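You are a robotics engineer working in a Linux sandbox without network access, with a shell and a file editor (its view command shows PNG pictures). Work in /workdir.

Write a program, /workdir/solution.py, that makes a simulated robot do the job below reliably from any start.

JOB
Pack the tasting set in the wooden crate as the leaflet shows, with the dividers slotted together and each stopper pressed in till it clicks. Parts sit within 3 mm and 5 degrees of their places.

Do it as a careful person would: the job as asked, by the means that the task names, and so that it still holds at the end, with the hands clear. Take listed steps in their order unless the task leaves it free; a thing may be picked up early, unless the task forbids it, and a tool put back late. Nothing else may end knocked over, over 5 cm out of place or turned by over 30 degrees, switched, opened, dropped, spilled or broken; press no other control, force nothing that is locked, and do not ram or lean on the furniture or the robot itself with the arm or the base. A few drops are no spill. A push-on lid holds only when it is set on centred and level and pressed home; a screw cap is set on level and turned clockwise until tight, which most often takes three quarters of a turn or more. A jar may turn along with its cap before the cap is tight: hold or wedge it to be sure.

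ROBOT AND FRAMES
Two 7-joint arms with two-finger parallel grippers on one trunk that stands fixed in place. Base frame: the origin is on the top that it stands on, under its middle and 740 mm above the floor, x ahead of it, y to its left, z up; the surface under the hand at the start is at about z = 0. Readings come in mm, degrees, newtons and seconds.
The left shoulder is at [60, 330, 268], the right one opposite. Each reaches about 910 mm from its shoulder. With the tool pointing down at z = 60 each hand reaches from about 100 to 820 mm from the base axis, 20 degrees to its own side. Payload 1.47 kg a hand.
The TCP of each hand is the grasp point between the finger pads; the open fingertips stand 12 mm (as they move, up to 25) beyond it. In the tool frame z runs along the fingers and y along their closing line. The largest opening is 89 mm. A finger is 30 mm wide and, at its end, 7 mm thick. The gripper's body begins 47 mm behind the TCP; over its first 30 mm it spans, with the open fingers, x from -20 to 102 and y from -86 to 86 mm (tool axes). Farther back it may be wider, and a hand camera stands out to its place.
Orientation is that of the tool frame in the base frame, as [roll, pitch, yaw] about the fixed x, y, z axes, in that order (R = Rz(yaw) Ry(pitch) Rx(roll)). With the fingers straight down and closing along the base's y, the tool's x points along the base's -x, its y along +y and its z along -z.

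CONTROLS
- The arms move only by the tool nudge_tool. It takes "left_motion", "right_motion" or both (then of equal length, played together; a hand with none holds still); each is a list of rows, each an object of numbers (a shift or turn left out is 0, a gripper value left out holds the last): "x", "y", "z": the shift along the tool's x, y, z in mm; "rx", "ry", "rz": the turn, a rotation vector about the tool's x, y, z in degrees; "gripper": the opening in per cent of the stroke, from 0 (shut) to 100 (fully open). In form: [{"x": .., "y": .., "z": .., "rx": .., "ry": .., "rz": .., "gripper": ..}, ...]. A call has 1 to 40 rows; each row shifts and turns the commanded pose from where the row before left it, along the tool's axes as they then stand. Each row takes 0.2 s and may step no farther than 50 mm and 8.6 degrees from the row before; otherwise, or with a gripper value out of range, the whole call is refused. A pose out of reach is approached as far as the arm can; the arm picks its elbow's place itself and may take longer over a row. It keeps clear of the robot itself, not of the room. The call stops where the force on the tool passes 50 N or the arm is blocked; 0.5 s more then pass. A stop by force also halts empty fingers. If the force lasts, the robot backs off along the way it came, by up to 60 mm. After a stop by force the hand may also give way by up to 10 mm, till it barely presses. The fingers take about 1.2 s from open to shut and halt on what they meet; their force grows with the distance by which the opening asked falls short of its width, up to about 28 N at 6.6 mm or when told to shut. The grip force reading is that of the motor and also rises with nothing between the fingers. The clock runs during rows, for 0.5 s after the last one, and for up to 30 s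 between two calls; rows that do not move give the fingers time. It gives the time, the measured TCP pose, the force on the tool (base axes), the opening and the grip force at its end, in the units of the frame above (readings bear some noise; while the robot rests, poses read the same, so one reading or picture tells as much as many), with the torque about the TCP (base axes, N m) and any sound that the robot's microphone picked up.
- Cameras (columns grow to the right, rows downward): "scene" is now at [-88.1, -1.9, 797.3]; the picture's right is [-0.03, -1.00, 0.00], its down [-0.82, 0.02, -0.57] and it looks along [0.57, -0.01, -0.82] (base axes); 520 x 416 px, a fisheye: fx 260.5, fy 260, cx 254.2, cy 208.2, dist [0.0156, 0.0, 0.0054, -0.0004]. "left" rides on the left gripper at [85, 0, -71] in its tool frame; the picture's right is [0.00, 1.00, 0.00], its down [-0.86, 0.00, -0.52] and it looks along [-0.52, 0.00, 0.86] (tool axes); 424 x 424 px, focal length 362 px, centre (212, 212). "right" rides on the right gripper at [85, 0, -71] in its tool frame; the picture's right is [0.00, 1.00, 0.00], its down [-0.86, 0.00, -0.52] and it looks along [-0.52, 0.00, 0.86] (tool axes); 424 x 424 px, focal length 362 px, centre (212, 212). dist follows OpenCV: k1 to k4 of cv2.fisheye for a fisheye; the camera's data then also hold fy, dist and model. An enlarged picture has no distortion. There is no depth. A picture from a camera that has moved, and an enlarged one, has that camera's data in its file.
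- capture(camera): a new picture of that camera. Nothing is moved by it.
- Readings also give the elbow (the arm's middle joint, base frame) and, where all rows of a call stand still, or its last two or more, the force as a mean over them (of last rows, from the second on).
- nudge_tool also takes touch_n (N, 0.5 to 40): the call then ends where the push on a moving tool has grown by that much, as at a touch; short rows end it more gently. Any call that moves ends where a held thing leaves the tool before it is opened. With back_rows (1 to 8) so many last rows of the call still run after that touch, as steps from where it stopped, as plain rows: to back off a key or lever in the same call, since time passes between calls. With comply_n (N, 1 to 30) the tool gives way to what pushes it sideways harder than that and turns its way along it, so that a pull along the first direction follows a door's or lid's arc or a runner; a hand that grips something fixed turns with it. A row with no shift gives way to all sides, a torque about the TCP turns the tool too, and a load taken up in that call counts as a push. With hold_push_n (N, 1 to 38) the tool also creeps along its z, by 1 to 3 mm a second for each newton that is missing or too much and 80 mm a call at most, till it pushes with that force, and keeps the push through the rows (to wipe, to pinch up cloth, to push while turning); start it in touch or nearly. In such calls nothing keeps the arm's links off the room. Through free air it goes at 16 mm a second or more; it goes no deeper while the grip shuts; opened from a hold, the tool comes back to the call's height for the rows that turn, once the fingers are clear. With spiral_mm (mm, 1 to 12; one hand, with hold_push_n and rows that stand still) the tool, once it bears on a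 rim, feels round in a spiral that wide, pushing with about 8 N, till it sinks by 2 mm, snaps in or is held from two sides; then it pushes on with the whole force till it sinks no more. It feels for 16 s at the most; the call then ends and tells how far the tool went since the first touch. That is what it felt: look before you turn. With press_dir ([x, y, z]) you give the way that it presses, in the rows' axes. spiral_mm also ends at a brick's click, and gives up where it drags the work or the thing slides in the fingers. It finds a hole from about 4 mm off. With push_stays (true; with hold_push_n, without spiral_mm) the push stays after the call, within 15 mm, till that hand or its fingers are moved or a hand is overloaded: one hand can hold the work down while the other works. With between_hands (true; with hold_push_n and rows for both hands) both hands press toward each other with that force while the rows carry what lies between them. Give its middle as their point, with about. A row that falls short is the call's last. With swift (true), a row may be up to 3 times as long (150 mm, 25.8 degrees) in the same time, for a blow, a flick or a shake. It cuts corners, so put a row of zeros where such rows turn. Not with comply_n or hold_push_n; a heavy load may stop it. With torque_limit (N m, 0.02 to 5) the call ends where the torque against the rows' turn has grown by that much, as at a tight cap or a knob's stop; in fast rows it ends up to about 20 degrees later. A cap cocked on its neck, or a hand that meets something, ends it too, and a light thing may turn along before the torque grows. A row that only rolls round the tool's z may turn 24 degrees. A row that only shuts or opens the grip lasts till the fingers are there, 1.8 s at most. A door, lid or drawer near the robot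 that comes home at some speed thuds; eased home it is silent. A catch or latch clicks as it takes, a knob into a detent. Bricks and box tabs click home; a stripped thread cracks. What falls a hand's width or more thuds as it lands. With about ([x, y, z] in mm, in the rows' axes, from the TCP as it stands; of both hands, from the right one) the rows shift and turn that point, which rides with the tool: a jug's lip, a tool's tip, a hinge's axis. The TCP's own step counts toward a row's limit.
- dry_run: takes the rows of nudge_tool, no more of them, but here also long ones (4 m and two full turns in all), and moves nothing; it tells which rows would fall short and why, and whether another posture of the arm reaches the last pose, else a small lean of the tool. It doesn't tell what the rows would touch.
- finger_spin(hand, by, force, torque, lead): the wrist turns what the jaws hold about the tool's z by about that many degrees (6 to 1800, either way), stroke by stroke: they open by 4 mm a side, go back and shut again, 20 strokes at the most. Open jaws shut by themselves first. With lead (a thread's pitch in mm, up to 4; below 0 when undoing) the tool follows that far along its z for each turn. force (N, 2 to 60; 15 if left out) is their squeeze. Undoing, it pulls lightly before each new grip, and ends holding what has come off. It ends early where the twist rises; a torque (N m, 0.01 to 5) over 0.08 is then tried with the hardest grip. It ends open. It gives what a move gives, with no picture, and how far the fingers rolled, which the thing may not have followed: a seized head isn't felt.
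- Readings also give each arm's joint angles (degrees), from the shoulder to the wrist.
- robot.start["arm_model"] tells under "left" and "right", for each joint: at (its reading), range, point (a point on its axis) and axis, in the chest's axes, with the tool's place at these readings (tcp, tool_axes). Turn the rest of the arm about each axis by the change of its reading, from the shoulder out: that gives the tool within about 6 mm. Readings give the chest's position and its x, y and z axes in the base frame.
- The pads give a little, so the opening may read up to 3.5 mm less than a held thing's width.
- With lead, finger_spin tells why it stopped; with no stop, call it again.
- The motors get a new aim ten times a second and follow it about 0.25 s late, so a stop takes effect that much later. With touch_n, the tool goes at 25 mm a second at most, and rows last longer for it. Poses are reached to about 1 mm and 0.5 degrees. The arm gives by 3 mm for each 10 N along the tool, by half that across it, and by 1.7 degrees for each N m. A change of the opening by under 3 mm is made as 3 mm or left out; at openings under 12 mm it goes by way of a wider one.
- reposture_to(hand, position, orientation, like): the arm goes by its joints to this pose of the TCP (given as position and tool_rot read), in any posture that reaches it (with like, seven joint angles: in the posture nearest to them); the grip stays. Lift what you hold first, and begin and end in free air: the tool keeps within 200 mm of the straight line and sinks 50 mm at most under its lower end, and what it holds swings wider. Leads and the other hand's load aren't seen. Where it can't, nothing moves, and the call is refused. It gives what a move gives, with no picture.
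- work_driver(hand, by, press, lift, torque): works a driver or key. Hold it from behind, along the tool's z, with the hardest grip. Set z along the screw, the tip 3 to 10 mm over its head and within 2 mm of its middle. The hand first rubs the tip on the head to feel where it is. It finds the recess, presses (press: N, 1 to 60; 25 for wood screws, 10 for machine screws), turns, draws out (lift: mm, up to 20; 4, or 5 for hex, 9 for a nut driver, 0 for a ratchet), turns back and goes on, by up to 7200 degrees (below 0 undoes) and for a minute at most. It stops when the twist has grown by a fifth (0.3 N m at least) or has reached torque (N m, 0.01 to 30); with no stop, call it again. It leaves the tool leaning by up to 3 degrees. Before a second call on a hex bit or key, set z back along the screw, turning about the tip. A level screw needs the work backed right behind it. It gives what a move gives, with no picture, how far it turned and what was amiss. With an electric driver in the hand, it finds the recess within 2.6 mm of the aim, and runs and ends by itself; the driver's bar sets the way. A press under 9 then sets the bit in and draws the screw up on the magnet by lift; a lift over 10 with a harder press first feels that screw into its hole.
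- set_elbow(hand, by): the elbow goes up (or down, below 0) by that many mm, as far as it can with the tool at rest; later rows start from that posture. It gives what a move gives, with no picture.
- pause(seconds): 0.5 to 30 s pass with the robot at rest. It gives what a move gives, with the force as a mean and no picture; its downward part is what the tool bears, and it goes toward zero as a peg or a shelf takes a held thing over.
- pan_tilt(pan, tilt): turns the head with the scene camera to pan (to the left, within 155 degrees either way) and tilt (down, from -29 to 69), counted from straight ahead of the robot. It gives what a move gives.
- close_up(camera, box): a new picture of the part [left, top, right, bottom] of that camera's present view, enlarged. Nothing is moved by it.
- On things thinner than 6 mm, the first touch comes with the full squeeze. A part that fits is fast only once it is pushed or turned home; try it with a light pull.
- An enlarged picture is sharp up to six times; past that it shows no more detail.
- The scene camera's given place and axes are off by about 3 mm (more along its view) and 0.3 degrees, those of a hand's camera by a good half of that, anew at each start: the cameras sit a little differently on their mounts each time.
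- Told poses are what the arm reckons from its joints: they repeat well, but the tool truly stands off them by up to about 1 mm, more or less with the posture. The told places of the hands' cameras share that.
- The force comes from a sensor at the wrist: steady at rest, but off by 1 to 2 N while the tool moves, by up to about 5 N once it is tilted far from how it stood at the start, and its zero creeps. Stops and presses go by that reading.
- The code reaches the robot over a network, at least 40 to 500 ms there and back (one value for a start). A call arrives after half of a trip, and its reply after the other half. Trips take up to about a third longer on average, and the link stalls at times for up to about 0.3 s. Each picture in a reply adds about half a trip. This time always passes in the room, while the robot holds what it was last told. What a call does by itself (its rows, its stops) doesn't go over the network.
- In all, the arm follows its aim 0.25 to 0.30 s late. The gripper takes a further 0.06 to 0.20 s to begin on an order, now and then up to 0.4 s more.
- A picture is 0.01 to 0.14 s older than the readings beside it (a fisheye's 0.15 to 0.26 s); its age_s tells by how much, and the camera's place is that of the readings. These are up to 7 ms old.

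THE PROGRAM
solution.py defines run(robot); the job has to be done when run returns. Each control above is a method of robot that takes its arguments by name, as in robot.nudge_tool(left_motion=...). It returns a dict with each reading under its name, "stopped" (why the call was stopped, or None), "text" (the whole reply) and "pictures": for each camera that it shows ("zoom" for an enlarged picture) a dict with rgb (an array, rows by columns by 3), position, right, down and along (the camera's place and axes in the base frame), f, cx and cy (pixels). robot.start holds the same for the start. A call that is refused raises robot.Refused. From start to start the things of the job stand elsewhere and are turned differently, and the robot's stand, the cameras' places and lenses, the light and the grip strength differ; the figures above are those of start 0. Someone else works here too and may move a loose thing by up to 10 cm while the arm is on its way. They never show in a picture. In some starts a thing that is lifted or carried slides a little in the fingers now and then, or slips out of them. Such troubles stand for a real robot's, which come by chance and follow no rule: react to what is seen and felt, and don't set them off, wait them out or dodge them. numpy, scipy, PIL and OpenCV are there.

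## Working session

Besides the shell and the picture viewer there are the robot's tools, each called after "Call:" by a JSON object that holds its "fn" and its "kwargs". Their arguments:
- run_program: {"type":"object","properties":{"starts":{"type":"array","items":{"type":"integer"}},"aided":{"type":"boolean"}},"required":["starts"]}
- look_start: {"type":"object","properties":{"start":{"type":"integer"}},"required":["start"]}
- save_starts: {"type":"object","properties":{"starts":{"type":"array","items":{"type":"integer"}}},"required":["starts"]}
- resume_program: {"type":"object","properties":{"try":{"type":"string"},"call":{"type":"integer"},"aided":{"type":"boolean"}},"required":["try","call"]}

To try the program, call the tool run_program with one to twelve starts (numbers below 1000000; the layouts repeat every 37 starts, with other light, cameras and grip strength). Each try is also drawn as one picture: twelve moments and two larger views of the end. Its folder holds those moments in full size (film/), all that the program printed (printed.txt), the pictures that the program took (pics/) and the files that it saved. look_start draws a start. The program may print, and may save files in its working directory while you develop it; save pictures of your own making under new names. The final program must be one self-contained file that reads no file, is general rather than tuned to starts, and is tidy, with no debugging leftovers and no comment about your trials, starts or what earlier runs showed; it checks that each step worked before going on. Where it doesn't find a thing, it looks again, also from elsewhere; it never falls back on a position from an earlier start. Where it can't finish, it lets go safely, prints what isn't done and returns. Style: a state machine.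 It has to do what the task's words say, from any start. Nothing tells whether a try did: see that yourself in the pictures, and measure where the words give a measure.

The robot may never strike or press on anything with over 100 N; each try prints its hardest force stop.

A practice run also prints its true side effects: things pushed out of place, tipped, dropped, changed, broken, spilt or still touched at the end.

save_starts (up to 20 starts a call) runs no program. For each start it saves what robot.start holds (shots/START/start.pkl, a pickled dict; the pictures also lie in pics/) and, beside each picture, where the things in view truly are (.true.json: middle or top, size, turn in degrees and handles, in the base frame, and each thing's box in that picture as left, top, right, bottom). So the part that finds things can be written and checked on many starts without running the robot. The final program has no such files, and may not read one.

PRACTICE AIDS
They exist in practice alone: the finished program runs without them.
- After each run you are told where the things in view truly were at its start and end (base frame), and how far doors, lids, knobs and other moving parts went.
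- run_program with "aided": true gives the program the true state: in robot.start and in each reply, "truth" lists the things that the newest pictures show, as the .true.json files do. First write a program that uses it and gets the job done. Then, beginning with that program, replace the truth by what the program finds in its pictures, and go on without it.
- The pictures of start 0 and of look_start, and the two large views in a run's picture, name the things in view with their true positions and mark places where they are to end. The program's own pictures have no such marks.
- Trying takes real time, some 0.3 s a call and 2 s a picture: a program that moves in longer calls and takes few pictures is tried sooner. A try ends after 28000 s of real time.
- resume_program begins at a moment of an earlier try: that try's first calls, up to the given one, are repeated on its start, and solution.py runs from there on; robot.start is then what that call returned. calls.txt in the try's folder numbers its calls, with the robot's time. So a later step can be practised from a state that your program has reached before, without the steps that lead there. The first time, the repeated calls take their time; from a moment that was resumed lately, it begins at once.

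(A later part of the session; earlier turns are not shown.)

```bash
cd /workdir; sed -n 261,640p src/j_*.py; cat devtail.py build.py
```

```text
    def is_centred(self, place):
        return dist(self.world.packed[place].p, place.p) < CENTRED or self.tries["centre", place] >= 2

    # ------------------------------------------------------------ states: taking stock

    def begin(self):
        for hand in SIDE:
            self.hand = hand
            self.park(275.0)
        self.hand = None
        return self.survey

    def survey(self):
        """Find the crate and what stands around it with the scene camera."""
        world, eyes = self.world, self.eyes
        self.use(None)
        for pan, tilt in HEAD_POSES:
            eyes.turn_head(pan, tilt)
            scene = eyes.calibrate([eyes.shoot("scene", np.array([320.0, y, 0]), 350) for y in (230, -240)])
            (world.crate, crate_fit), (world.mat, mat_fit) = find_crate(scene), find_mat(scene)
            if crate_fit > CRATE_FIT and mat_fit > 0.1:
                break
        else:
            raise Trouble("the crate can't be found")
        world.leaflet = find_leaflet(scene, world.mat)[0]
        self.use("right")
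        views = eyes.calibrate(self.shots_from(TOURS[0]))
        world.mat = fit_mat(views, world.mat)[0]
        world.crate = fit_crate(self.crate_views(views), world.crate, (5, 2.5, 0.8), grid_edges(world.seated))[0]
        if eyes.correction is None:
            eyes.correction = register(scene, world.crate, world.mat)
            for view in scene:
                view.pose = eyes.correction @ view.pose
        self.views = views + scene
        world.leaflet, world.stand = find_leaflet(self.views, world.mat)[0], find_stand(self.views, world.mat)[0]
        cloth = find_cloth(self.views)
        world.cloth = cKDTree(cloth) if len(cloth) else None
        return self.take_stock

    def take_stock(self):
        """Find the bottles, stoppers and glasses; look closer at doubtful ones, and from elsewhere for missing ones."""
        world, views, inspected = self.world, self.views, []
        known = [solid for solid in world.loose if solid.fit > GOOD_FIT]
        fits = [track(views, solid, world.ground) for solid in known]
        sure = [seen for solid, (seen, value) in zip(known, fits) if value > GOOD_FIT and dist(seen.p, solid.p) < 2]
        self.identify(views, sure)
        if world.unseen():
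            views += [self.eyes.develop(shot) for shot in self.shots_from(TOURS[1])]
            self.identify(views, sure)
        for _ in range(2):
            doubtful = [solid for solid in world.loose if solid not in sure and (solid.shape is STOPPER or solid.fit < GOOD_FIT)
                        and all(dist(solid.p, other.p) > 20 for other in inspected)]
            if doubtful:
                for solid in sorted(doubtful, key=lambda solid: solid.p[1]):
                    views += self.close_views(solid)
                inspected += doubtful
                self.identify(views, [solid for solid in world.loose if solid not in doubtful])
        for solid in list(world.loose):
            for place in world.places_for(solid):
                if solid.tilt < rad(10) and dist(world.crate.into(solid.p), place.p) < 10:
                    world.loose.remove(solid)
                    world.packed[place] = replace(place, p=np.append(world.crate.into(solid.p)[:2], place.p[2]))
        self.reviewed = False
        return self.find_rack if len(world.seated) < len(DIVIDER_SEATS) else self.choose

    def find_rack(self):
        world = self.world
        self.use("left")
        lengths = [seat.length for seat in DIVIDER_SEATS[len(world.seated):]]
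        x, y, _ = world.mat.out([-265, 0, 0])
        views = [self.eyes.look("scene", np.array([x, y, 30]), 220)]
        views += self.eyes.calibrate(self.shots_from([camera_pose(x, y - 125, 275, 90, 62), camera_pose(x - 110, y, 300, 10, 66)]))
        world.racked = find_dividers(views, world.mat, lengths)
        if world.racked:
            world.rack = Pose(world.mat.out([-265, 0, MAT_TOP]), world.mat.R)
        if len(world.racked) < len(lengths):
            self.place = DIVIDER_SEATS[len(world.seated)]      # one may have slipped into its seat
            return self.tamp_divider
        return self.choose

    # ------------------------------------------------------------ states: choosing

    def goal(self, place, thing):
        """Where the held thing is brought for a place, and how far it then still goes down."""
        crate = self.world.crate
        if isinstance(thing, Divider):
            return replace(place, pose=crate @ place.pose.shifted(48 * Z)), 48.0
        sink = 10.0 if thing.shape is STOPPER else 1.0
        goal = (stopper_on(self.world.packed[place]) if thing.shape is STOPPER else place).moved(crate)
        return replace(goal, p=goal.p + sink * Z), sink

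    def choose(self):
        """Plan the leaflet's next step."""
        world = self.world
        if len(world.seated) < len(DIVIDER_SEATS):
            seat = DIVIDER_SEATS[len(world.seated)]
            return self.plan_for([(divider, seat) for divider in world.racked if divider.length == seat.length], ["left"])
        for place in world.packed:
            if place in world.corked - world.pressed and self.tries["press", place] < MOST_TRIES:
                self.place = place
                return self.press_stopper
            if not self.is_centred(place):
                self.place = place
                return self.set_again
        for shape in (BOTTLE, STOPPER, GLASS):
            options = [(solid, places[0]) for solid in world.loose if solid.shape is shape for places in [world.places_for(solid)]
                       if places and self.tries["take", places[0], shape] < MOST_TRIES]
            if options:
                options.sort(key=lambda option: (option[0].tilt > rad(10), dist(option[0].p, world.crate.p)))
                return self.plan_for(options, ["right", "left"])
        return None if self.reviewed else self.review

    def plan_for(self, options, hands):
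        """Take the first of these things that can be brought to its place, or nearer to it; else clear the way to one."""
        for thing, place in options:
            stages = [(0, [self.goal(place, thing)[0]])]
            plan = self.planner.best_plan(hands, thing, stages + self.planner.resting_goals(thing))
            if plan:
                self.plan, self.place = plan, place if plan.put.target is stages[0][1][0] else None
                self.tries["take", place, getattr(thing, "shape", None)] += 1
                return self.take
        for thing, _ in options:
            for other in sorted(self.world.loose, key=lambda other: dist(other.p, thing.p))[1:4]:
                plan = dist(other.p, thing.p) < 170 and self.planner.best_plan(hands, other, self.planner.resting_goals(other, thing))
                if plan and self.tries["clear", thing] < 3:
                    self.plan, self.place = plan, None
                    self.tries["clear", thing] += 1
                    return self.take
        for thing, place in options:
            self.tries["take", place, getattr(thing, "shape", None)] += 3
        raise Trouble("nothing of this step can be reached")

    # ------------------------------------------------------------ states: moving a thing

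    def take(self):
        plan, arms, world = self.plan, self.arms, self.world
        self.use(plan.hand)
        if not self.approach(plan.pick, plan.grasp.opening):
            return self.choose
        things = world.racked if isinstance(plan.pick.target, Divider) else world.loose
        index = things.index(plan.pick.target)
        things[index] = thing = self.find_again(plan.pick.target)
        pick = plan.pick = self.planner.station(self.hand, [thing], plan.grasp, thing, 0.0, slanted=True)
        if pick is None:
            return self.choose
        if not self.is_at(pick.above):
            return self.take
        del things[index]
        if self.go_in(pick, pick.pose):
            arms.shift(self.hand, [6 * pick.way])
            if dist(arms.tool(self.hand).p, pick.pose.p) > 4:
                self.planner.failed[self.hand].append(pick.pose)
                raise Trouble(f"the fingers met something on their way to the {thing}")
        arms.grip(self.hand, 0)
        if abs(arms.gap(self.hand) - plan.grasp.width + 0.7) > 2.5:
            arms.grip(self.hand, plan.grasp.opening)
            self.planner.failed[self.hand].append(pick.pose)
            raise Trouble(f"the fingers didn't get hold of the {thing}")
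        aside = (arms.tool(self.hand).into(thing.p) - plan.grasp.thing.p) * [1, 0, 1]
        self.grasp = replace(plan.grasp, thing=plan.grasp.thing.moved(Pose(aside, np.eye(3))), width=arms.gap(self.hand))
        self.back_off()
        self.sight_grasp(self.eyes.look(self.hand))
        return self.carry

    def put_station(self):
        goal = self.goal(self.place, self.grasp.thing)[0] if self.place else self.plan.put.target
        station = self.planner.station(self.hand, [goal], self.grasp, None, 0.0)
        if station is None:
            raise Trouble(f"the {self.grasp.thing} can't be put there as it is held")
        aside = about_z(station.pose.yaw) @ SEARCH[self.tries["seat", self.place] % len(SEARCH)]
        return replace(station, pose=station.pose.shifted(aside))

    def carry(self):
        """Bring the held thing over its goal, and make sure of both."""
        thing = self.grasp.thing
        put = self.put_station()
        if not self.approach(put):
            return self.carry
        view = self.eyes.look(self.hand)
        self.sight_grasp(view)
        if self.place is None:
            self.check_free(view, put.target.p, self.grasp.thing.moved(self.arms.tool(self.hand)))
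        elif not self.sight_crate(view):
            return self.carry
        elif self.place in self.world.packed:
            self.sight_packed([view], self.place)
        self.plan.put = self.put_station()
        if not self.is_at(self.plan.put.above):
            return self.carry
        if self.place is None:
            return self.set_down
        return self.seat_divider if isinstance(thing, Divider) else self.seat_stopper if thing.shape is STOPPER else self.seat_solid

    def seat(self, tolerance, touch, eases=0):
        """Lower the held thing into its place and let go. Where it catches, press a little and give way to the side."""
        hand, arms, put = self.hand, self.arms, self.plan.put
        sink, unloaded = self.goal(self.place, self.grasp.thing)[1], arms.force(hand)
        height = self.lower(put, sink, touch)
        for _ in range(eases):
            if height > tolerance:
                arms.shift(hand, [-4 * Z])
                arms.shift(hand, [((arms.force(hand) - unloaded) / [2.5, 2.5, GIVE]).clip([-2, -2, 0], [2, 2, 4])])
                height = self.sink_to(put.pose.p[2] - sink, touch)
        if height < tolerance:
            self.let_go()
            return True
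        self.back_off()
        self.tries["seat", self.place] += 1
        if self.tries["seat", self.place] % len(SEARCH) == 0:
            raise Trouble(f"the {self.grasp.thing} doesn't go in")
        return False

    def seat_divider(self):
        return self.tamp_divider if self.seat(12, 5.0, 4) else self.carry

    def seat_solid(self):
        if not self.seat(12, 3.0):
            return self.carry
        world, view = self.world, self.eyes.look(self.hand)
        world.packed[self.place], self.reviewed = self.place, False
        self.tries["seat", self.place] = 0
        self.sight_crate(view)
        self.sight_packed([view], self.place)
        return self.choose

    def seat_stopper(self):
        if not self.seat(6, 3.0):
            return self.carry
        self.world.corked.add(self.place)
        return self.choose

    def set_down(self):
        """Leave the held thing on the table, to take it anew."""
        world, put = self.world, self.plan.put
        thing = put.target
        if isinstance(thing, Divider):
            self.lower(put, 0.0)
            self.let_go()
            return self.survey
        drop = thing.lowest - world.ground(thing.p[None])[0]
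        if self.lower(put, drop) > drop + 6:
            self.back_off()
            raise Trouble(f"the {thing} lands on something")
        self.let_go()
        thing = replace(thing, p=thing.p - drop * Z)
        if thing.tilt < rad(10):
            world.loose.append(thing)
            return self.choose
        count = len(world.loose)
        self.identify(self.close_views(thing), world.loose, (thing.p[:2] - 100, thing.p[:2] + 100))
        if len(world.loose) == count:
            raise Trouble(f"the {thing} has rolled away")
        return self.choose

    def set_again(self):
        """Take a solid that stands off the middle of its cell, to set it in once more."""
        self.tries["centre", self.place] += 1
        solid = self.world.packed.pop(self.place).moved(self.world.crate)
        self.world.loose.append(solid)
        self.plan = self.planner.best_plan(["right", "left"], solid, [(0, [self.goal(self.place, solid)[0]])])
        return self.take if self.plan else self.survey

    # ------------------------------------------------------------ states: pressing

    def feel_top(self, top, touch):
        """Come down on a point with shut fingers; gives how far above it they were stopped."""
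        station = self.planner.press_station(self.hand, top)
        if station is None:
            raise Trouble("the fingers can't be brought there")
        if not self.is_at(station.above):
            self.travel(station.above, station.q)
        self.arms.grip(self.hand, 0)
        return self.lower(station, 0.0, touch)

    def tamp_divider(self):
        """Press a divider home, and feel that its top is level with the rim."""
        top = self.world.crate.out(self.place.pose.out(DIVIDER_HEIGHT * Z))
        height = self.feel_top(top, 9.0)
        self.back_off()
        if abs(height) > 2.5:
            raise Trouble(f"the {self.place} isn't in its seat")
        self.world.seated.append(self.place)
        return self.choose

    def press_stopper(self):
        """Press in small steps till it clicks, while keeping the fingers from dragging the bottle."""
        world, arms = self.world, self.arms
        self.tries["press", self.place] += 1
        self.use(self.hand or "right")
        stopper = stopper_on(world.packed[self.place].moved(world.crate))
        station = self.planner.press_station(self.hand, stopper.along(STOPPER.half))
        self.travel(station.above, station.q, 40.0)
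        self.sight_crate(self.eyes.look(self.hand))
        stopper = stopper_on(world.packed[self.place].moved(world.crate))
        stopper, value = fit_solid([self.eyes.look(self.hand, stopper.p, 40)], stopper, 2 * np.eye(3)[:2], [])
        if value < SEEN_FIT:
            world.corked.remove(self.place)
            raise Trouble("the stopper isn't on its bottle")
        unloaded = arms.force(self.hand)[2]
        height = self.feel_top(stopper.along(STOPPER.half), 3.0)
        aim, shifts, clicked = arms.tool(self.hand).p, [], False
        while not clicked and arms.force(self.hand)[2] - unloaded < 36 and len(shifts) < 16 and height > -3:
            drift = (arms.tool(self.hand).p - aim) * [1, 1, 0]
            shifts.append(-2.5 * Z - (0.7 * drift - 0.5 * (shifts[-1] * [1, 1, 0] if shifts else 0)).clip(-1.5, 1.5))
            arms.shift(self.hand, shifts[-1:])
            clicked = "snap" in arms.readings["text"] or "click" in arms.readings["text"]
        arms.shift(self.hand, [-shift for shift in reversed(shifts)])
        self.back_off()
        if clicked:
            world.pressed.add(self.place)
        self.reviewed = False
        return self.choose

    # ------------------------------------------------------------ states: ending and recovering

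    def review(self):
        """Look the crate over from several sides."""
        world = self.world
        self.use("right")
        views = []
        for view in self.views_around(world.crate.p + CRATE_HEIGHT * Z, 160, 3):
            self.sight_crate(view)
            view.pose = world.crate.inverse() @ view.pose
            views.append(view)
        for view in views:
            view.pose = world.crate @ view.pose
        for place in list(world.packed):
            self.sight_packed(views, place)
        self.reviewed = True
        self.tries["review"] += 1
        return self.survey if world.unseen() and self.tries["review"] < 3 else self.choose

    def recover(self):
        """Get the fingers out, put down what they still hold, and look at everything anew."""
        arms = self.arms
        arms.rest()
        if self.grasp and arms.gap(self.hand) < 0.5 * self.grasp.width:
            self.grasp = None
        self.back_off()
        if self.grasp is None:
            return self.survey
        self.place = None
        self.plan.put = self.planner.refuge(self.hand, self.grasp, self.plan.pick)
        self.travel(self.plan.put.above, self.plan.put.q)
        return self.set_down

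    def finish(self):
        world = self.world
        try:
            if self.grasp:
                self.travel(self.plan.pick.above, self.plan.pick.q)
                self.lower(self.plan.pick, 0.0)
                self.let_go()
            self.back_off()
            self.use(None)
        except (Trouble, self.robot.Refused) as trouble:
            print(f"The hand could not be cleared: {trouble}")
        undone = ([f"{seat} not seated" for seat in DIVIDER_SEATS if seat not in world.seated]
                  + [f"{place} not packed" for place in BOTTLE_PLACES + GLASS_PLACES if place not in world.packed]
                  + [f"{place} not centred" for place, solid in world.packed.items() if dist(solid.p, place.p) > 3]
                  + [f"stopper of the {place} not clicked in" for place in BOTTLE_PLACES if place not in world.pressed])
        print("Not done: " + ", ".join(undone) if undone else "The tasting set is packed.")


def run(robot):
    Job(robot).run()
import pickle, time, traceback
np.set_printoptions(precision=1,suppress=True,linewidth=200)
class Rec:
    def __init__(s,robot):
        s.r=robot; s.start=robot.start; s.Refused=robot.Refused; s.calls=[]; s.truth=None; s.clock=0; s.f=open('log.txt','w'); s.wall=0
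        s.first=s.strip(robot.start,True)
    def strip(s,r,keep=False):
        r=dict(r)
        if r.get('pictures') and not keep: r['pictures']={k:{a:b for a,b in v.items() if a!='rgb'} for k,v in r['pictures'].items()}
        return r
    def log(s,*a): print('%d/%.0f'%(len(s.calls),s.clock),*a,file=s.f,flush=True)
    def __getattr__(s,name):
        def call(**kw):
            try: r=getattr(s.r,name)(**kw)
            except s.Refused as e:
                s.calls.append((name,kw,str(e))); s.log('REFUSED',name,e); raise
            s.calls.append((name,kw,s.strip(r))); s.clock=r.get('clock',s.clock)
            if r.get('truth'): s.truth=r['truth']
            if name=='dry_run' and 'every row is in reach' not in r['text']: s.log('  DRY',r['text'][:300].replace('\n',' '))
            if name=='reposture_to': s.log('  REPOSTURE',kw['hand'])
            if 'heard' in r.get('text',''): s.log('  ',[l for l in r['text'].split('\n') if 'heard' in l])
            return r
        return call
def instrument(rec,job):
    G=globals()
    def near(x):
        name=str(x).replace('glass','shot glass')
        p=x.p+(22.5*Z if isinstance(x,Divider) else 0)
        c=[t for t in rec.truth or [] if t['name']==name]
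        if not c: return ''
        t=min(c,key=lambda t:dist(t['centre'],p)); return 'err %s tilt %s'%(p-t['centre'],t.get('tilt'))
    def d(x): return '%s %s'%(x,x.p)+(' yaw %.1f'%np.degrees(x.pose.yaw) if isinstance(x,Divider) else ' ax %s'%np.round(x.axis,2).tolist())
    def hook(owner,name,after):
        f=owner[name] if isinstance(owner,dict) else getattr(owner,name); f=getattr(f,'orig',f)
        def g(*a,**k):
            r=f(*a,**k); after(r,*a,**k); return r
        g.__name__=name; g.orig=f
        if isinstance(owner,dict): owner[name]=g
        else: setattr(owner,name,g)
    def state(name):
        f=getattr(job,name)
        def g():
            rec.log('STATE',name,'cpu %.0f'%time.process_time())
            if OPT.get('stop')==name: return None
            if name=='recover' and job.troubles>OPT.get('most',4): return None
            try: return f()
            except Trouble as e: rec.log('TROUBLE',name,e); raise
        g.__name__=name; setattr(job,name,g)
    for n in 'begin survey take_stock find_rack choose take carry seat_divider seat_solid seat_stopper set_down set_again tamp_divider press_stopper review recover'.split():
        if hasattr(job,n): state(n)
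    import sys
    caller=lambda: sys._getframe(3).f_code.co_name
    hook(G,'fit_crate',lambda r,*a,**k: rec.log('  crate',caller(),r[0].p[:2],'%.1f q%.2f'%(np.degrees(r[0].yaw),r[1]),[np.array(t['centre'][:2]) for t in rec.truth or [] if 'crate' in t['name']]))
    hook(G,'find_mat',lambda r,*a,**k: rec.log('  mat',r[0].p[:2],'q%.2f'%r[1]))
    hook(G,'fit_divider',lambda r,*a,**k: caller() in ('find_again','sight_grasp') and rec.log('  div',d(r[0]),'q%.2f'%r[1],near(r[0])))
    hook(G,'find_dividers',lambda r,*a,**k: rec.log('  rack',[d(x) for x in r]))
    hook(G,'fit_solid',lambda r,v,x,*a,**k: caller() not in ('settle',) and (caller()!='sight_grasp' or dist(r[0].p,x.p)>2) and sys._getframe(3).f_code.co_name!='take_stock' and rec.log('  fit',caller(),d(r[0]),'moved',r[0].p-x.p,'%.0fdeg q%.2f'%(np.degrees(math.acos(min(1,r[0].axis@x.axis))),r[1]),near(r[0])))
    hook(job,'identify',lambda r,v,sure,*a: rec.log('  identify',len(v),'views; unseen',[(s.name,c) for s,c in job.world.unseen()],*['\n      %s q%.2f %s'%(d(x),x.fit,near(x)) for x in job.world.loose if x not in sure]))
    def plan(p,hands,thing,stages):
        rec.log('  plan',d(thing),p and '%s b%.0f w%.0f c%.0f/%.0f/%.0f lean %.0f/%.0f way %s to %s'%(p.hand,0 if isinstance(thing,Divider) else np.degrees(math.atan2(p.grasp.thing.axis[0],-p.grasp.thing.axis[2])),p.grasp.width,p.grasp.cost,p.pick.cost,p.put.cost,*[np.degrees(np.arccos(-x.pose.R[2,2].clip(-1,1))) for x in (p.pick,p.put)],p.pick.way,d(p.put.target)))
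    hook(job.planner,'best_plan',plan)
    hook(job.planner,'route',lambda r,h,g,*a: r is None and rec.log('  NO ROUTE',job.arms.tool(h).p,g.p))
    def trav(r,pose,q=None,*a,**k):
        h=job.hand; q=posture(h,pose.p,pose.R)[0] if q is None else q; e=np.degrees(job.arms.joints(h)-q)
        if not r: rec.log('  NO WAY',pose.p)
        elif dist(forward(h,q)[2][3],job.arms.readings[h+'_elbow'])>70 or abs(e[6])>60: rec.log('  drift',h,e.round(),np.degrees(q).round())
    hook(job,'try_travel',trav)
    hook(job,'lower',lambda r,*a,**k: rec.log('  lower %.1f'%r,'xy',(job.arms.tool(job.hand).p-a[0].pose.p)[:2],'F',job.arms.readings[job.hand+'_wrist_force']))
    hook(job.arms,'shift',lambda r,h,s: s and caller() in ('seat','press_stopper') and rec.log('  shift',s[0],job.arms.tool(h).p,'F',job.arms.force(h)))
    hook(job,'sink_to',lambda r,*a: caller()=='seat' and rec.log('  sink %.1f'%r))
    def inhand(r,v):
        if job.grasp: x=job.grasp.thing.moved(job.arms.tool(job.hand)); rec.log('  held',d(x),near(x))
    hook(job,'sight_grasp',inhand)
    hook(job.arms,'grip',lambda r,h,g: g==0 and rec.log('  gap',job.arms.gap(h)))
    hook(job,'sight_packed',lambda r,v,p: rec.log('  offset',p,(job.world.packed[p].p-p.p)[:2]))
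def run(robot):
    rec=Rec(robot); job=Job(rec); instrument(rec,job)
    try: job.run()
    except Exception: traceback.print_exc(); rec.log(traceback.format_exc())
    finally:
        if not OPT.get('replay'): pickle.dump((rec.first,rec.calls),open('calls.pkl','wb'))
        print('calls',len(rec.calls),'clock',rec.clock,'cpu %.0f'%time.process_time())
"build.py [final] [KEY=VALUE ...]"
import sys,glob
s=''.join(open(f).read().rstrip('\n')+'\n' for f in sorted(glob.glob('/workdir/src/*.py')))
import re
s=re.sub(r'\n+(# -{60,})',r'\n\n\n\1',s)
if 'final' not in sys.argv:
    s+='\n\nOPT=dict(%s)\n'%','.join(a for a in sys.argv[1:] if '=' in a)+open('/workdir/devtail.py').read()
open('/workdir/solution.py','w').write(s); compile(s,'solution.py','exec'); print(len(s.splitlines()),'lines')
```

```bash
cd /workdir; cat lg.sh cl.py pic.py; grep -n "press_stopper" runs/022_start0/log.txt | head; wc -l runs/022_start0/log.txt; ls runs/022_start0
```

```text
#!/bin/bash
# lg.sh run [from] : short log
for f in /workdir/runs/$1*/log.txt; do echo "== $f"; grep -v "^      .*\(glass\|bottle\)" $f | grep -v "STATE \(choose\|take \|carry\|seat_\)" | sed 's/ ax \[0.0, 0.0, 1.0\]//g; s/ way \[0. 0. 1.\]//; s/ cpu .*//; s/  */ /g' | cut -c1-${W:-190} | tail -n +${2:-1} | head -${3:-400}; done
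import pickle,glob,sys,numpy as np
first,calls=pickle.load(open(glob.glob('/workdir/runs/%s*'%sys.argv[1])[0]+'/calls.pkl','rb'))
for i in range(int(sys.argv[2]),int(sys.argv[3])):
    n,k,r=calls[i]
    if isinstance(r,str): print(i,n,'REFUSED',r); continue
    h='left' if 'left_motion' in k else 'right' if 'right_motion' in k else k.get('hand',globals().get('h','right'))
    if n in('nudge_tool','pause','set_elbow'): print(i,n[:5],len(k.get(h+'_motion',[])),k.get('touch_n',''),r[h+'_position'],r[h+'_tool_rot'],'F',r[h+'_wrist_force'],'T',r[h+'_wrist_torque'],r[h+'_finger_gap'],(r['stopped'] or '')[:70],[l for l in r['text'].split('\n') if 'heard' in l] or '')
    else: print(i,n,k.get('camera',''))
"pic.py run scale cols calls...  -> tmp/m.png"
import sys; sys.path.insert(0,'/workdir')
exec(open('/workdir/replay.py').read())
f=Fake(sys.argv[1]); ims=[]
for a in sys.argv[4:]:
    for i in (range(*map(int,a.split('-'))) if '-' in a else [int(a)]):
        r=f.calls[i][2]
        if isinstance(r,dict) and r.get('pictures'):
            for p in f.reply(i)['pictures'].values(): ims.append(cv2.putText(p['rgb'].copy(),str(i),(5,18),0,.6,(255,0,0),2))
montage(ims,int(sys.argv[3]),'/workdir/tmp/m.png',float(sys.argv[2]))
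311:670/980 STATE press_stopper cpu 38
314:676/984   fit press_stopper stopper [372.  217.5 110. ] ax [0.0, 0.0, 1.0] moved [-0.7  0.   0. ] 0deg q0.65 
388 runs/022_start0/log.txt
calls.pkl
calls.txt
film
film.png
log.txt
pics
printed.txt
solution.py
```

```bash
cd /workdir; sed -n 255,390p runs/022_start0/log.txt | sed 's/ ax \[0.0, 0.0, 1.0\]//g; s/  */ /g' | cut -c1-170
```

```text
537/791 STATE choose cpu 29
537/791 STATE set_again cpu 29
537/791 plan green bottle [320.9 219.5 62.5] right b0 w23 c0/0/0 lean 0/0 way [0. 0. 1.] to green bottle [315.1 215.6 63.5]
537/791 STATE take cpu 29
543/796 fit track green bottle [320.8 218.7 62.5] moved [-0.2 -0.8 0. ] 0deg q0.69 err [ 0.8 -0.3 -0.5] tilt 0
547/803 gap 22.8
552/808 fit sight_grasp green bottle [317.8 216.4 131.2] ax [0.05, 0.03, 1.0] moved [-2.7 -1.6 -1.9] 3deg q0.50 err [-2.2 -1.6 -1.8] tilt 0
552/808 fit sight_grasp green bottle [316.5 215.7 129.2] ax [0.02, 0.02, 1.0] moved [-3.9 -2.3 -3.9] 1deg q0.53 err [-3.5 -2.3 -3.8] tilt 0
552/808 held green bottle [317.8 216.4 131.2] ax [0.05, 0.03, 1.0] err [-2.2 -1.6 -1.8] tilt 0
552/808 STATE carry cpu 30
558/812 fit sight_grasp green bottle [314.4 215.1 130.3] ax [-0.05, -0.03, 1.0] moved [-1.2 -0.7 -3. ] 3deg q0.53 err [-3.6 -1.9 -4.7] tilt 4
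558/812 held green bottle [315.5 215.8 133.3] ax [-0.0, -0.0, 1.0] err [-2.5 -1.2 -1.7] tilt 4
559/812 crate sight_crate [315.4 130.1] -90.2 q0.72 [array([315., 130.])]
559/812 crate sight_crate [314.9 129.8] -90.1 q0.62 [array([315., 130.])]
559/812 STATE seat_solid cpu 30
565/822 lower -1.1 xy [0.3 0.3] F [0.7, 0.7, 0.4]
570/826 crate sight_crate [315.2 130. ] -90.2 q0.72 [array([315., 130.])]
570/826 crate sight_crate [315. 129.8] -90.1 q0.62 [array([315., 130.])]
570/826 fit sight_packed green bottle [320.8 218.5 62.5] moved [5.6 3.1 0. ] 0deg q0.69 err [ 0.8 0.5 -0.5] tilt 0
570/826 offset green bottle [-3.1 5.6]
570/826 STATE choose cpu 30
570/826 STATE set_again cpu 30
570/826 plan green bottle [320.8 218.5 62.5] right b0 w23 c0/0/0 lean 0/0 way [0. 0. 1.] to green bottle [315.2 215.3 63.5]
570/826 STATE take cpu 30
577/832 fit track green bottle [321. 218.4 62.5] moved [ 0.2 -0.1 0. ] 0deg q0.69 err [ 1. 0.4 -0.5] tilt 0
581/840 gap 22.8
582/841 TROUBLE take stopped in row 5 (right hand): the held thing left the tool; the commanded pose is now the measured one
582/841 STATE recover cpu 30
585/844 STATE survey cpu 30
592/860 REPOSTURE right
594/860 crate find_crate [314.9 130.1] -90.0 q0.70 [array([315., 130.])]
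594/860 mat [304.9 130.3] q0.34
626/911 drift right [ 19. -2. -12. -0. -12. 1. 12.] [-21. -49. -1. 141. 4. 76. -22.]
627/911 crate survey [315.1 130.2] -90.2 q0.66 [array([315., 130.])]
627/911 STATE take_stock cpu 35
627/911 identify 8 views; unseen [] 
 green bottle [311.6 220.5 62.5] ax [0.09, -0.03, 1.0] q0.36 err [-3.4 1.5 -0.5] tilt 0
637/937 drift right [-69. 12. 75. -1. -20. 4. 14.] [ 71. 5. 1. 113. -6. 54. -146.]
642/944 identify 11 views; unseen [] 
 green bottle [318.4 223. 61.5] ax [-0.08, -0.1, 0.99] q0.40 err [ 3.4 4. -1.5] tilt 0
642/944 STATE choose cpu 37
642/944 plan stopper [194.3 34.3 22.5] ax [-0.0, -0.01, 1.0] right b-15 w24 c2/5/4 lean 15/15 way [0. 0. 1.] to stopper [372.5 217.4 120. ]
642/944 STATE take cpu 37
649/952 fit track stopper [194.8 33.7 22.5] ax [-0.0, -0.01, 1.0] moved [ 0.5 -0.6 0. ] 0deg q0.44 
652/959 gap 23.7
656/961 held stopper [194.8 33.2 92.9] ax [0.0, -0.0, 1.0] 
656/961 STATE carry cpu 38
662/967 fit sight_grasp stopper [370.4 217.8 188.1] ax [0.11, -0.03, 0.99] moved [-2.4 0.7 -1.7] 6deg q0.51 
662/967 held stopper [372.8 217.1 189.8] ax [0.0, -0.0, 1.0] 
663/967 crate sight_crate [315.4 130.1] -90.2 q0.71 [array([315., 130.])]
663/967 crate sight_crate [315.3 129.8] -90.3 q0.63 [array([315., 130.])]
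663/967 fit sight_packed blue bottle [373. 217.1 62.5] moved [0.2 0.2 0. ] 0deg q0.70 err [ 0. 0.1 -0.5] tilt 0
663/967 offset blue bottle [-2. 0.3]
663/967 STATE seat_stopper cpu 38
666/975 lower 1.2 xy [0.1 0.7] F [-0.7, -0.3, 0.3]
670/980 STATE choose cpu 38
670/980 STATE press_stopper cpu 38
675/984 crate sight_crate [315.2 129.9] -90.2 q0.71 [array([315., 130.])]
675/984 crate sight_crate [315.1 130.2] -90.2 q0.63 [array([315., 130.])]
676/984 fit press_stopper stopper [372. 217.5 110. ] moved [-0.7 0. 0. ] 0deg q0.65 
677/986 gap 0.0
682/994 lower 0.2 xy [0.8 0.4] F [-0.8, 0.0, 1.0]
683/995 shift [-0. -0. -2.5] [372.9 218.1 146.1] F [-0.9 -0.5 3.4]
684/996 shift [-0.1 -0.1 -2.5] [372.7 218. 145.9] F [-0.6 -0.8 6.9]
685/997 shift [ 0. -0.1 -2.5] [372.9 218.1 145.9] F [-1.8 -1.4 9.4]
686/998 shift [-0.1 -0.2 -2.5] [372.9 218.4 145.8] F [-1.7 -2.2 13.2]
687/999 shift [-0.1 -0.5 -2.5] [373. 218.9 146. ] F [-2. -2.5 15.7]
688/1000 shift [-0.2 -0.9 -2.5] [373. 218.6 145.8] F [-2.5 -2.4 19.2]
689/1001 ['heard: snap']
689/1001 shift [-0.2 -1. -2.5] [373. 218.3 144.8] F [-2.5 -2.5 20.8]
690/1003 shift [0.2 1. 2.5] [372.2 217.6 146. ] F [-0.7 0.7 0. ]
692/1006 STATE choose cpu 38
692/1006 STATE set_again cpu 38
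692/1006 plan blue bottle [372.7 217.5 62.5] right b0 w23 c0/0/0 lean 0/0 way [0. 0. 1.] to blue bottle [372.4 215.5 63.5]
692/1006 STATE take cpu 38
697/1009 fit track blue bottle [367.5 218.2 62.5] moved [-5.2 0.7 0. ] 0deg q0.11 err [-5.5 0.2 -0.5] tilt 0
697/1009 TROUBLE take the blue bottle is no longer there
697/1009 STATE recover cpu 38
698/1010 STATE survey cpu 38
704/1025 drift right [ 71. -10. -60. -1. -16. 2. 13.] [ -78. -8. 0. 105. 0. 82. -108.]
705/1027 REPOSTURE right
707/1027 crate find_crate [315.1 130.3] -90.1 q0.69 [array([316., 130.])]
707/1027 mat [304.9 130.4] q0.33
711/1040 drift right [-19. -1. 11. -0. 9. 1. -12.] [-48. -49. 1. 137. -4. 87. 43.]
739/1077 crate survey [315.5 130.4] -90.2 q0.65 [array([316., 130.])]
739/1077 STATE take_stock cpu 43
739/1077 identify 8 views; unseen [] 
 blue bottle [373.1 218. 59.7] ax [-0.23, -0.28, 0.93] q0.30 err [ 0.1 -0. -3.3] tilt 0
754/1112 identify 11 views; unseen [] 
 blue bottle [373. 218.8 62.4] ax [-0.15, -0.39, 0.91] q0.16 err [-0. 0.8 -0.6] tilt 0
754/1112 STATE choose cpu 45
754/1112 plan blue bottle [373. 218.8 62.4] ax [-0.15, -0.39, 0.91] right b0 w23 c0/6/3 lean 25/0 way [0. 0. 1.] to blue bottle [372.7 215.7 63.5]
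754/1112 STATE take cpu 45
759/1118 fit track blue bottle [378.9 217.4 62.4] ax [-0.1, -0.41, 0.91] moved [ 5.9 -1.4 0. ] 3deg q0.41 err [ 5.9 -0.6 -0.6] tilt 0
763/1126 gap 18.9
764/1128 TROUBLE take the fingers didn't get hold of the blue bottle
764/1128 STATE recover cpu 45
769/1134 STATE survey cpu 45
775/1150 drift right [ 74. -12. -62. -1. -18. 3. 15.] [ -78. -8. 0. 105. 0. 82. -108.]
776/1152 REPOSTURE right
778/1152 crate find_crate [315. 130.4] -90.0 q0.69 [array([316., 130.])]
778/1152 mat [304.9 130.5] q0.33
782/1165 drift right [-20. -2. 11. -0. 10. 0. -12.] [-48. -49. 1. 137. -4. 87. 43.]
810/1202 crate survey [315.5 130.5] -90.2 q0.66 [array([316., 130.])]
810/1202 STATE take_stock cpu 50
810/1202 identify 8 views; unseen [] 
 blue bottle [409.6 244. 33.5] ax [0.9, 0.42, 0.09] q0.17 err [ 31.6 23. -29.5] tilt 0
825/1233 identify 11 views; unseen [] 
 blue bottle [353.4 219.2 78.9] ax [0.97, -0.07, -0.25] q0.19 err [-24.6 -1.8 15.9] tilt 0
839/1262 identify 14 views; unseen [] 
 blue bottle [351.1 221.7 77. ] ax [0.95, -0.02, -0.31] q0.18 err [-26.9 0.7 14. ] tilt 0
839/1262 STATE choose cpu 52
839/1262 plan blue bottle [351.1 221.7 77. ] ax [0.95, -0.02, -0.31] right b105 w44 c2/10/5 lean 3/15 way [0. 0. 1.] to blue bottle [ 500. -205. 23.] ax [0.0, 1.0, 0.0]
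839/1262 STATE take cpu 55
844/1272 fit track blue bottle [347.8 215.9 77. ] ax [0.95, -0.02, -0.31] moved [-3.3 -5.8 0. ] 0deg q0.19 err [-30.2 -5.1 14. ] tilt 0
844/1272 TROUBLE take the blue bottle is no longer there
844/1272 STATE recover cpu 55
845/1274 STATE survey cpu 55
853/1291 REPOSTURE right
855/1291 crate find_crate [315. 130.5] -90.0 q0.69 [array([316., 130.])]
855/1291 mat [304.8 130.3] q0.33
887/1341 crate survey [315.5 130.2] -90.2 q0.64 [array([316., 130.])]
887/1341 STATE take_stock cpu 59
887/1341 identify 8 views; unseen [] 
 blue bottle [377.8 220.1 62.5] ax [-0.29, -0.24, 0.93] q0.30 err [-0.2 -0.9 -0.5] tilt 0
901/1370 identify 11 views; unseen [] 
 blue bottle [377.6 221.3 62.1] ax [0.21, 0.16, 0.96] q0.14 err [-0.4 0.3 -0.9] tilt 0
901/1370 STATE choose cpu 61
901/1370 plan blue bottle [377.6 221.3 62.1] ax [0.21, 0.16, 0.96] right b-15 w23 c1/4/4 lean 13/15 way [0. 0. 1.] to blue bottle [372.7 215.6 63.5]
901/1370 STATE take cpu 61
906/1374 fit track blue bottle [377. 219.6 62.1] ax [0.21, 0.16, 0.96] moved [-0.5 -1.7 0. ] 0deg q0.09 err [-1. -1.4 -0.9] tilt 0
906/1374 TROUBLE take the blue bottle is no longer there
906/1374 STATE recover cpu 61
913/1395 REPOSTURE right
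```

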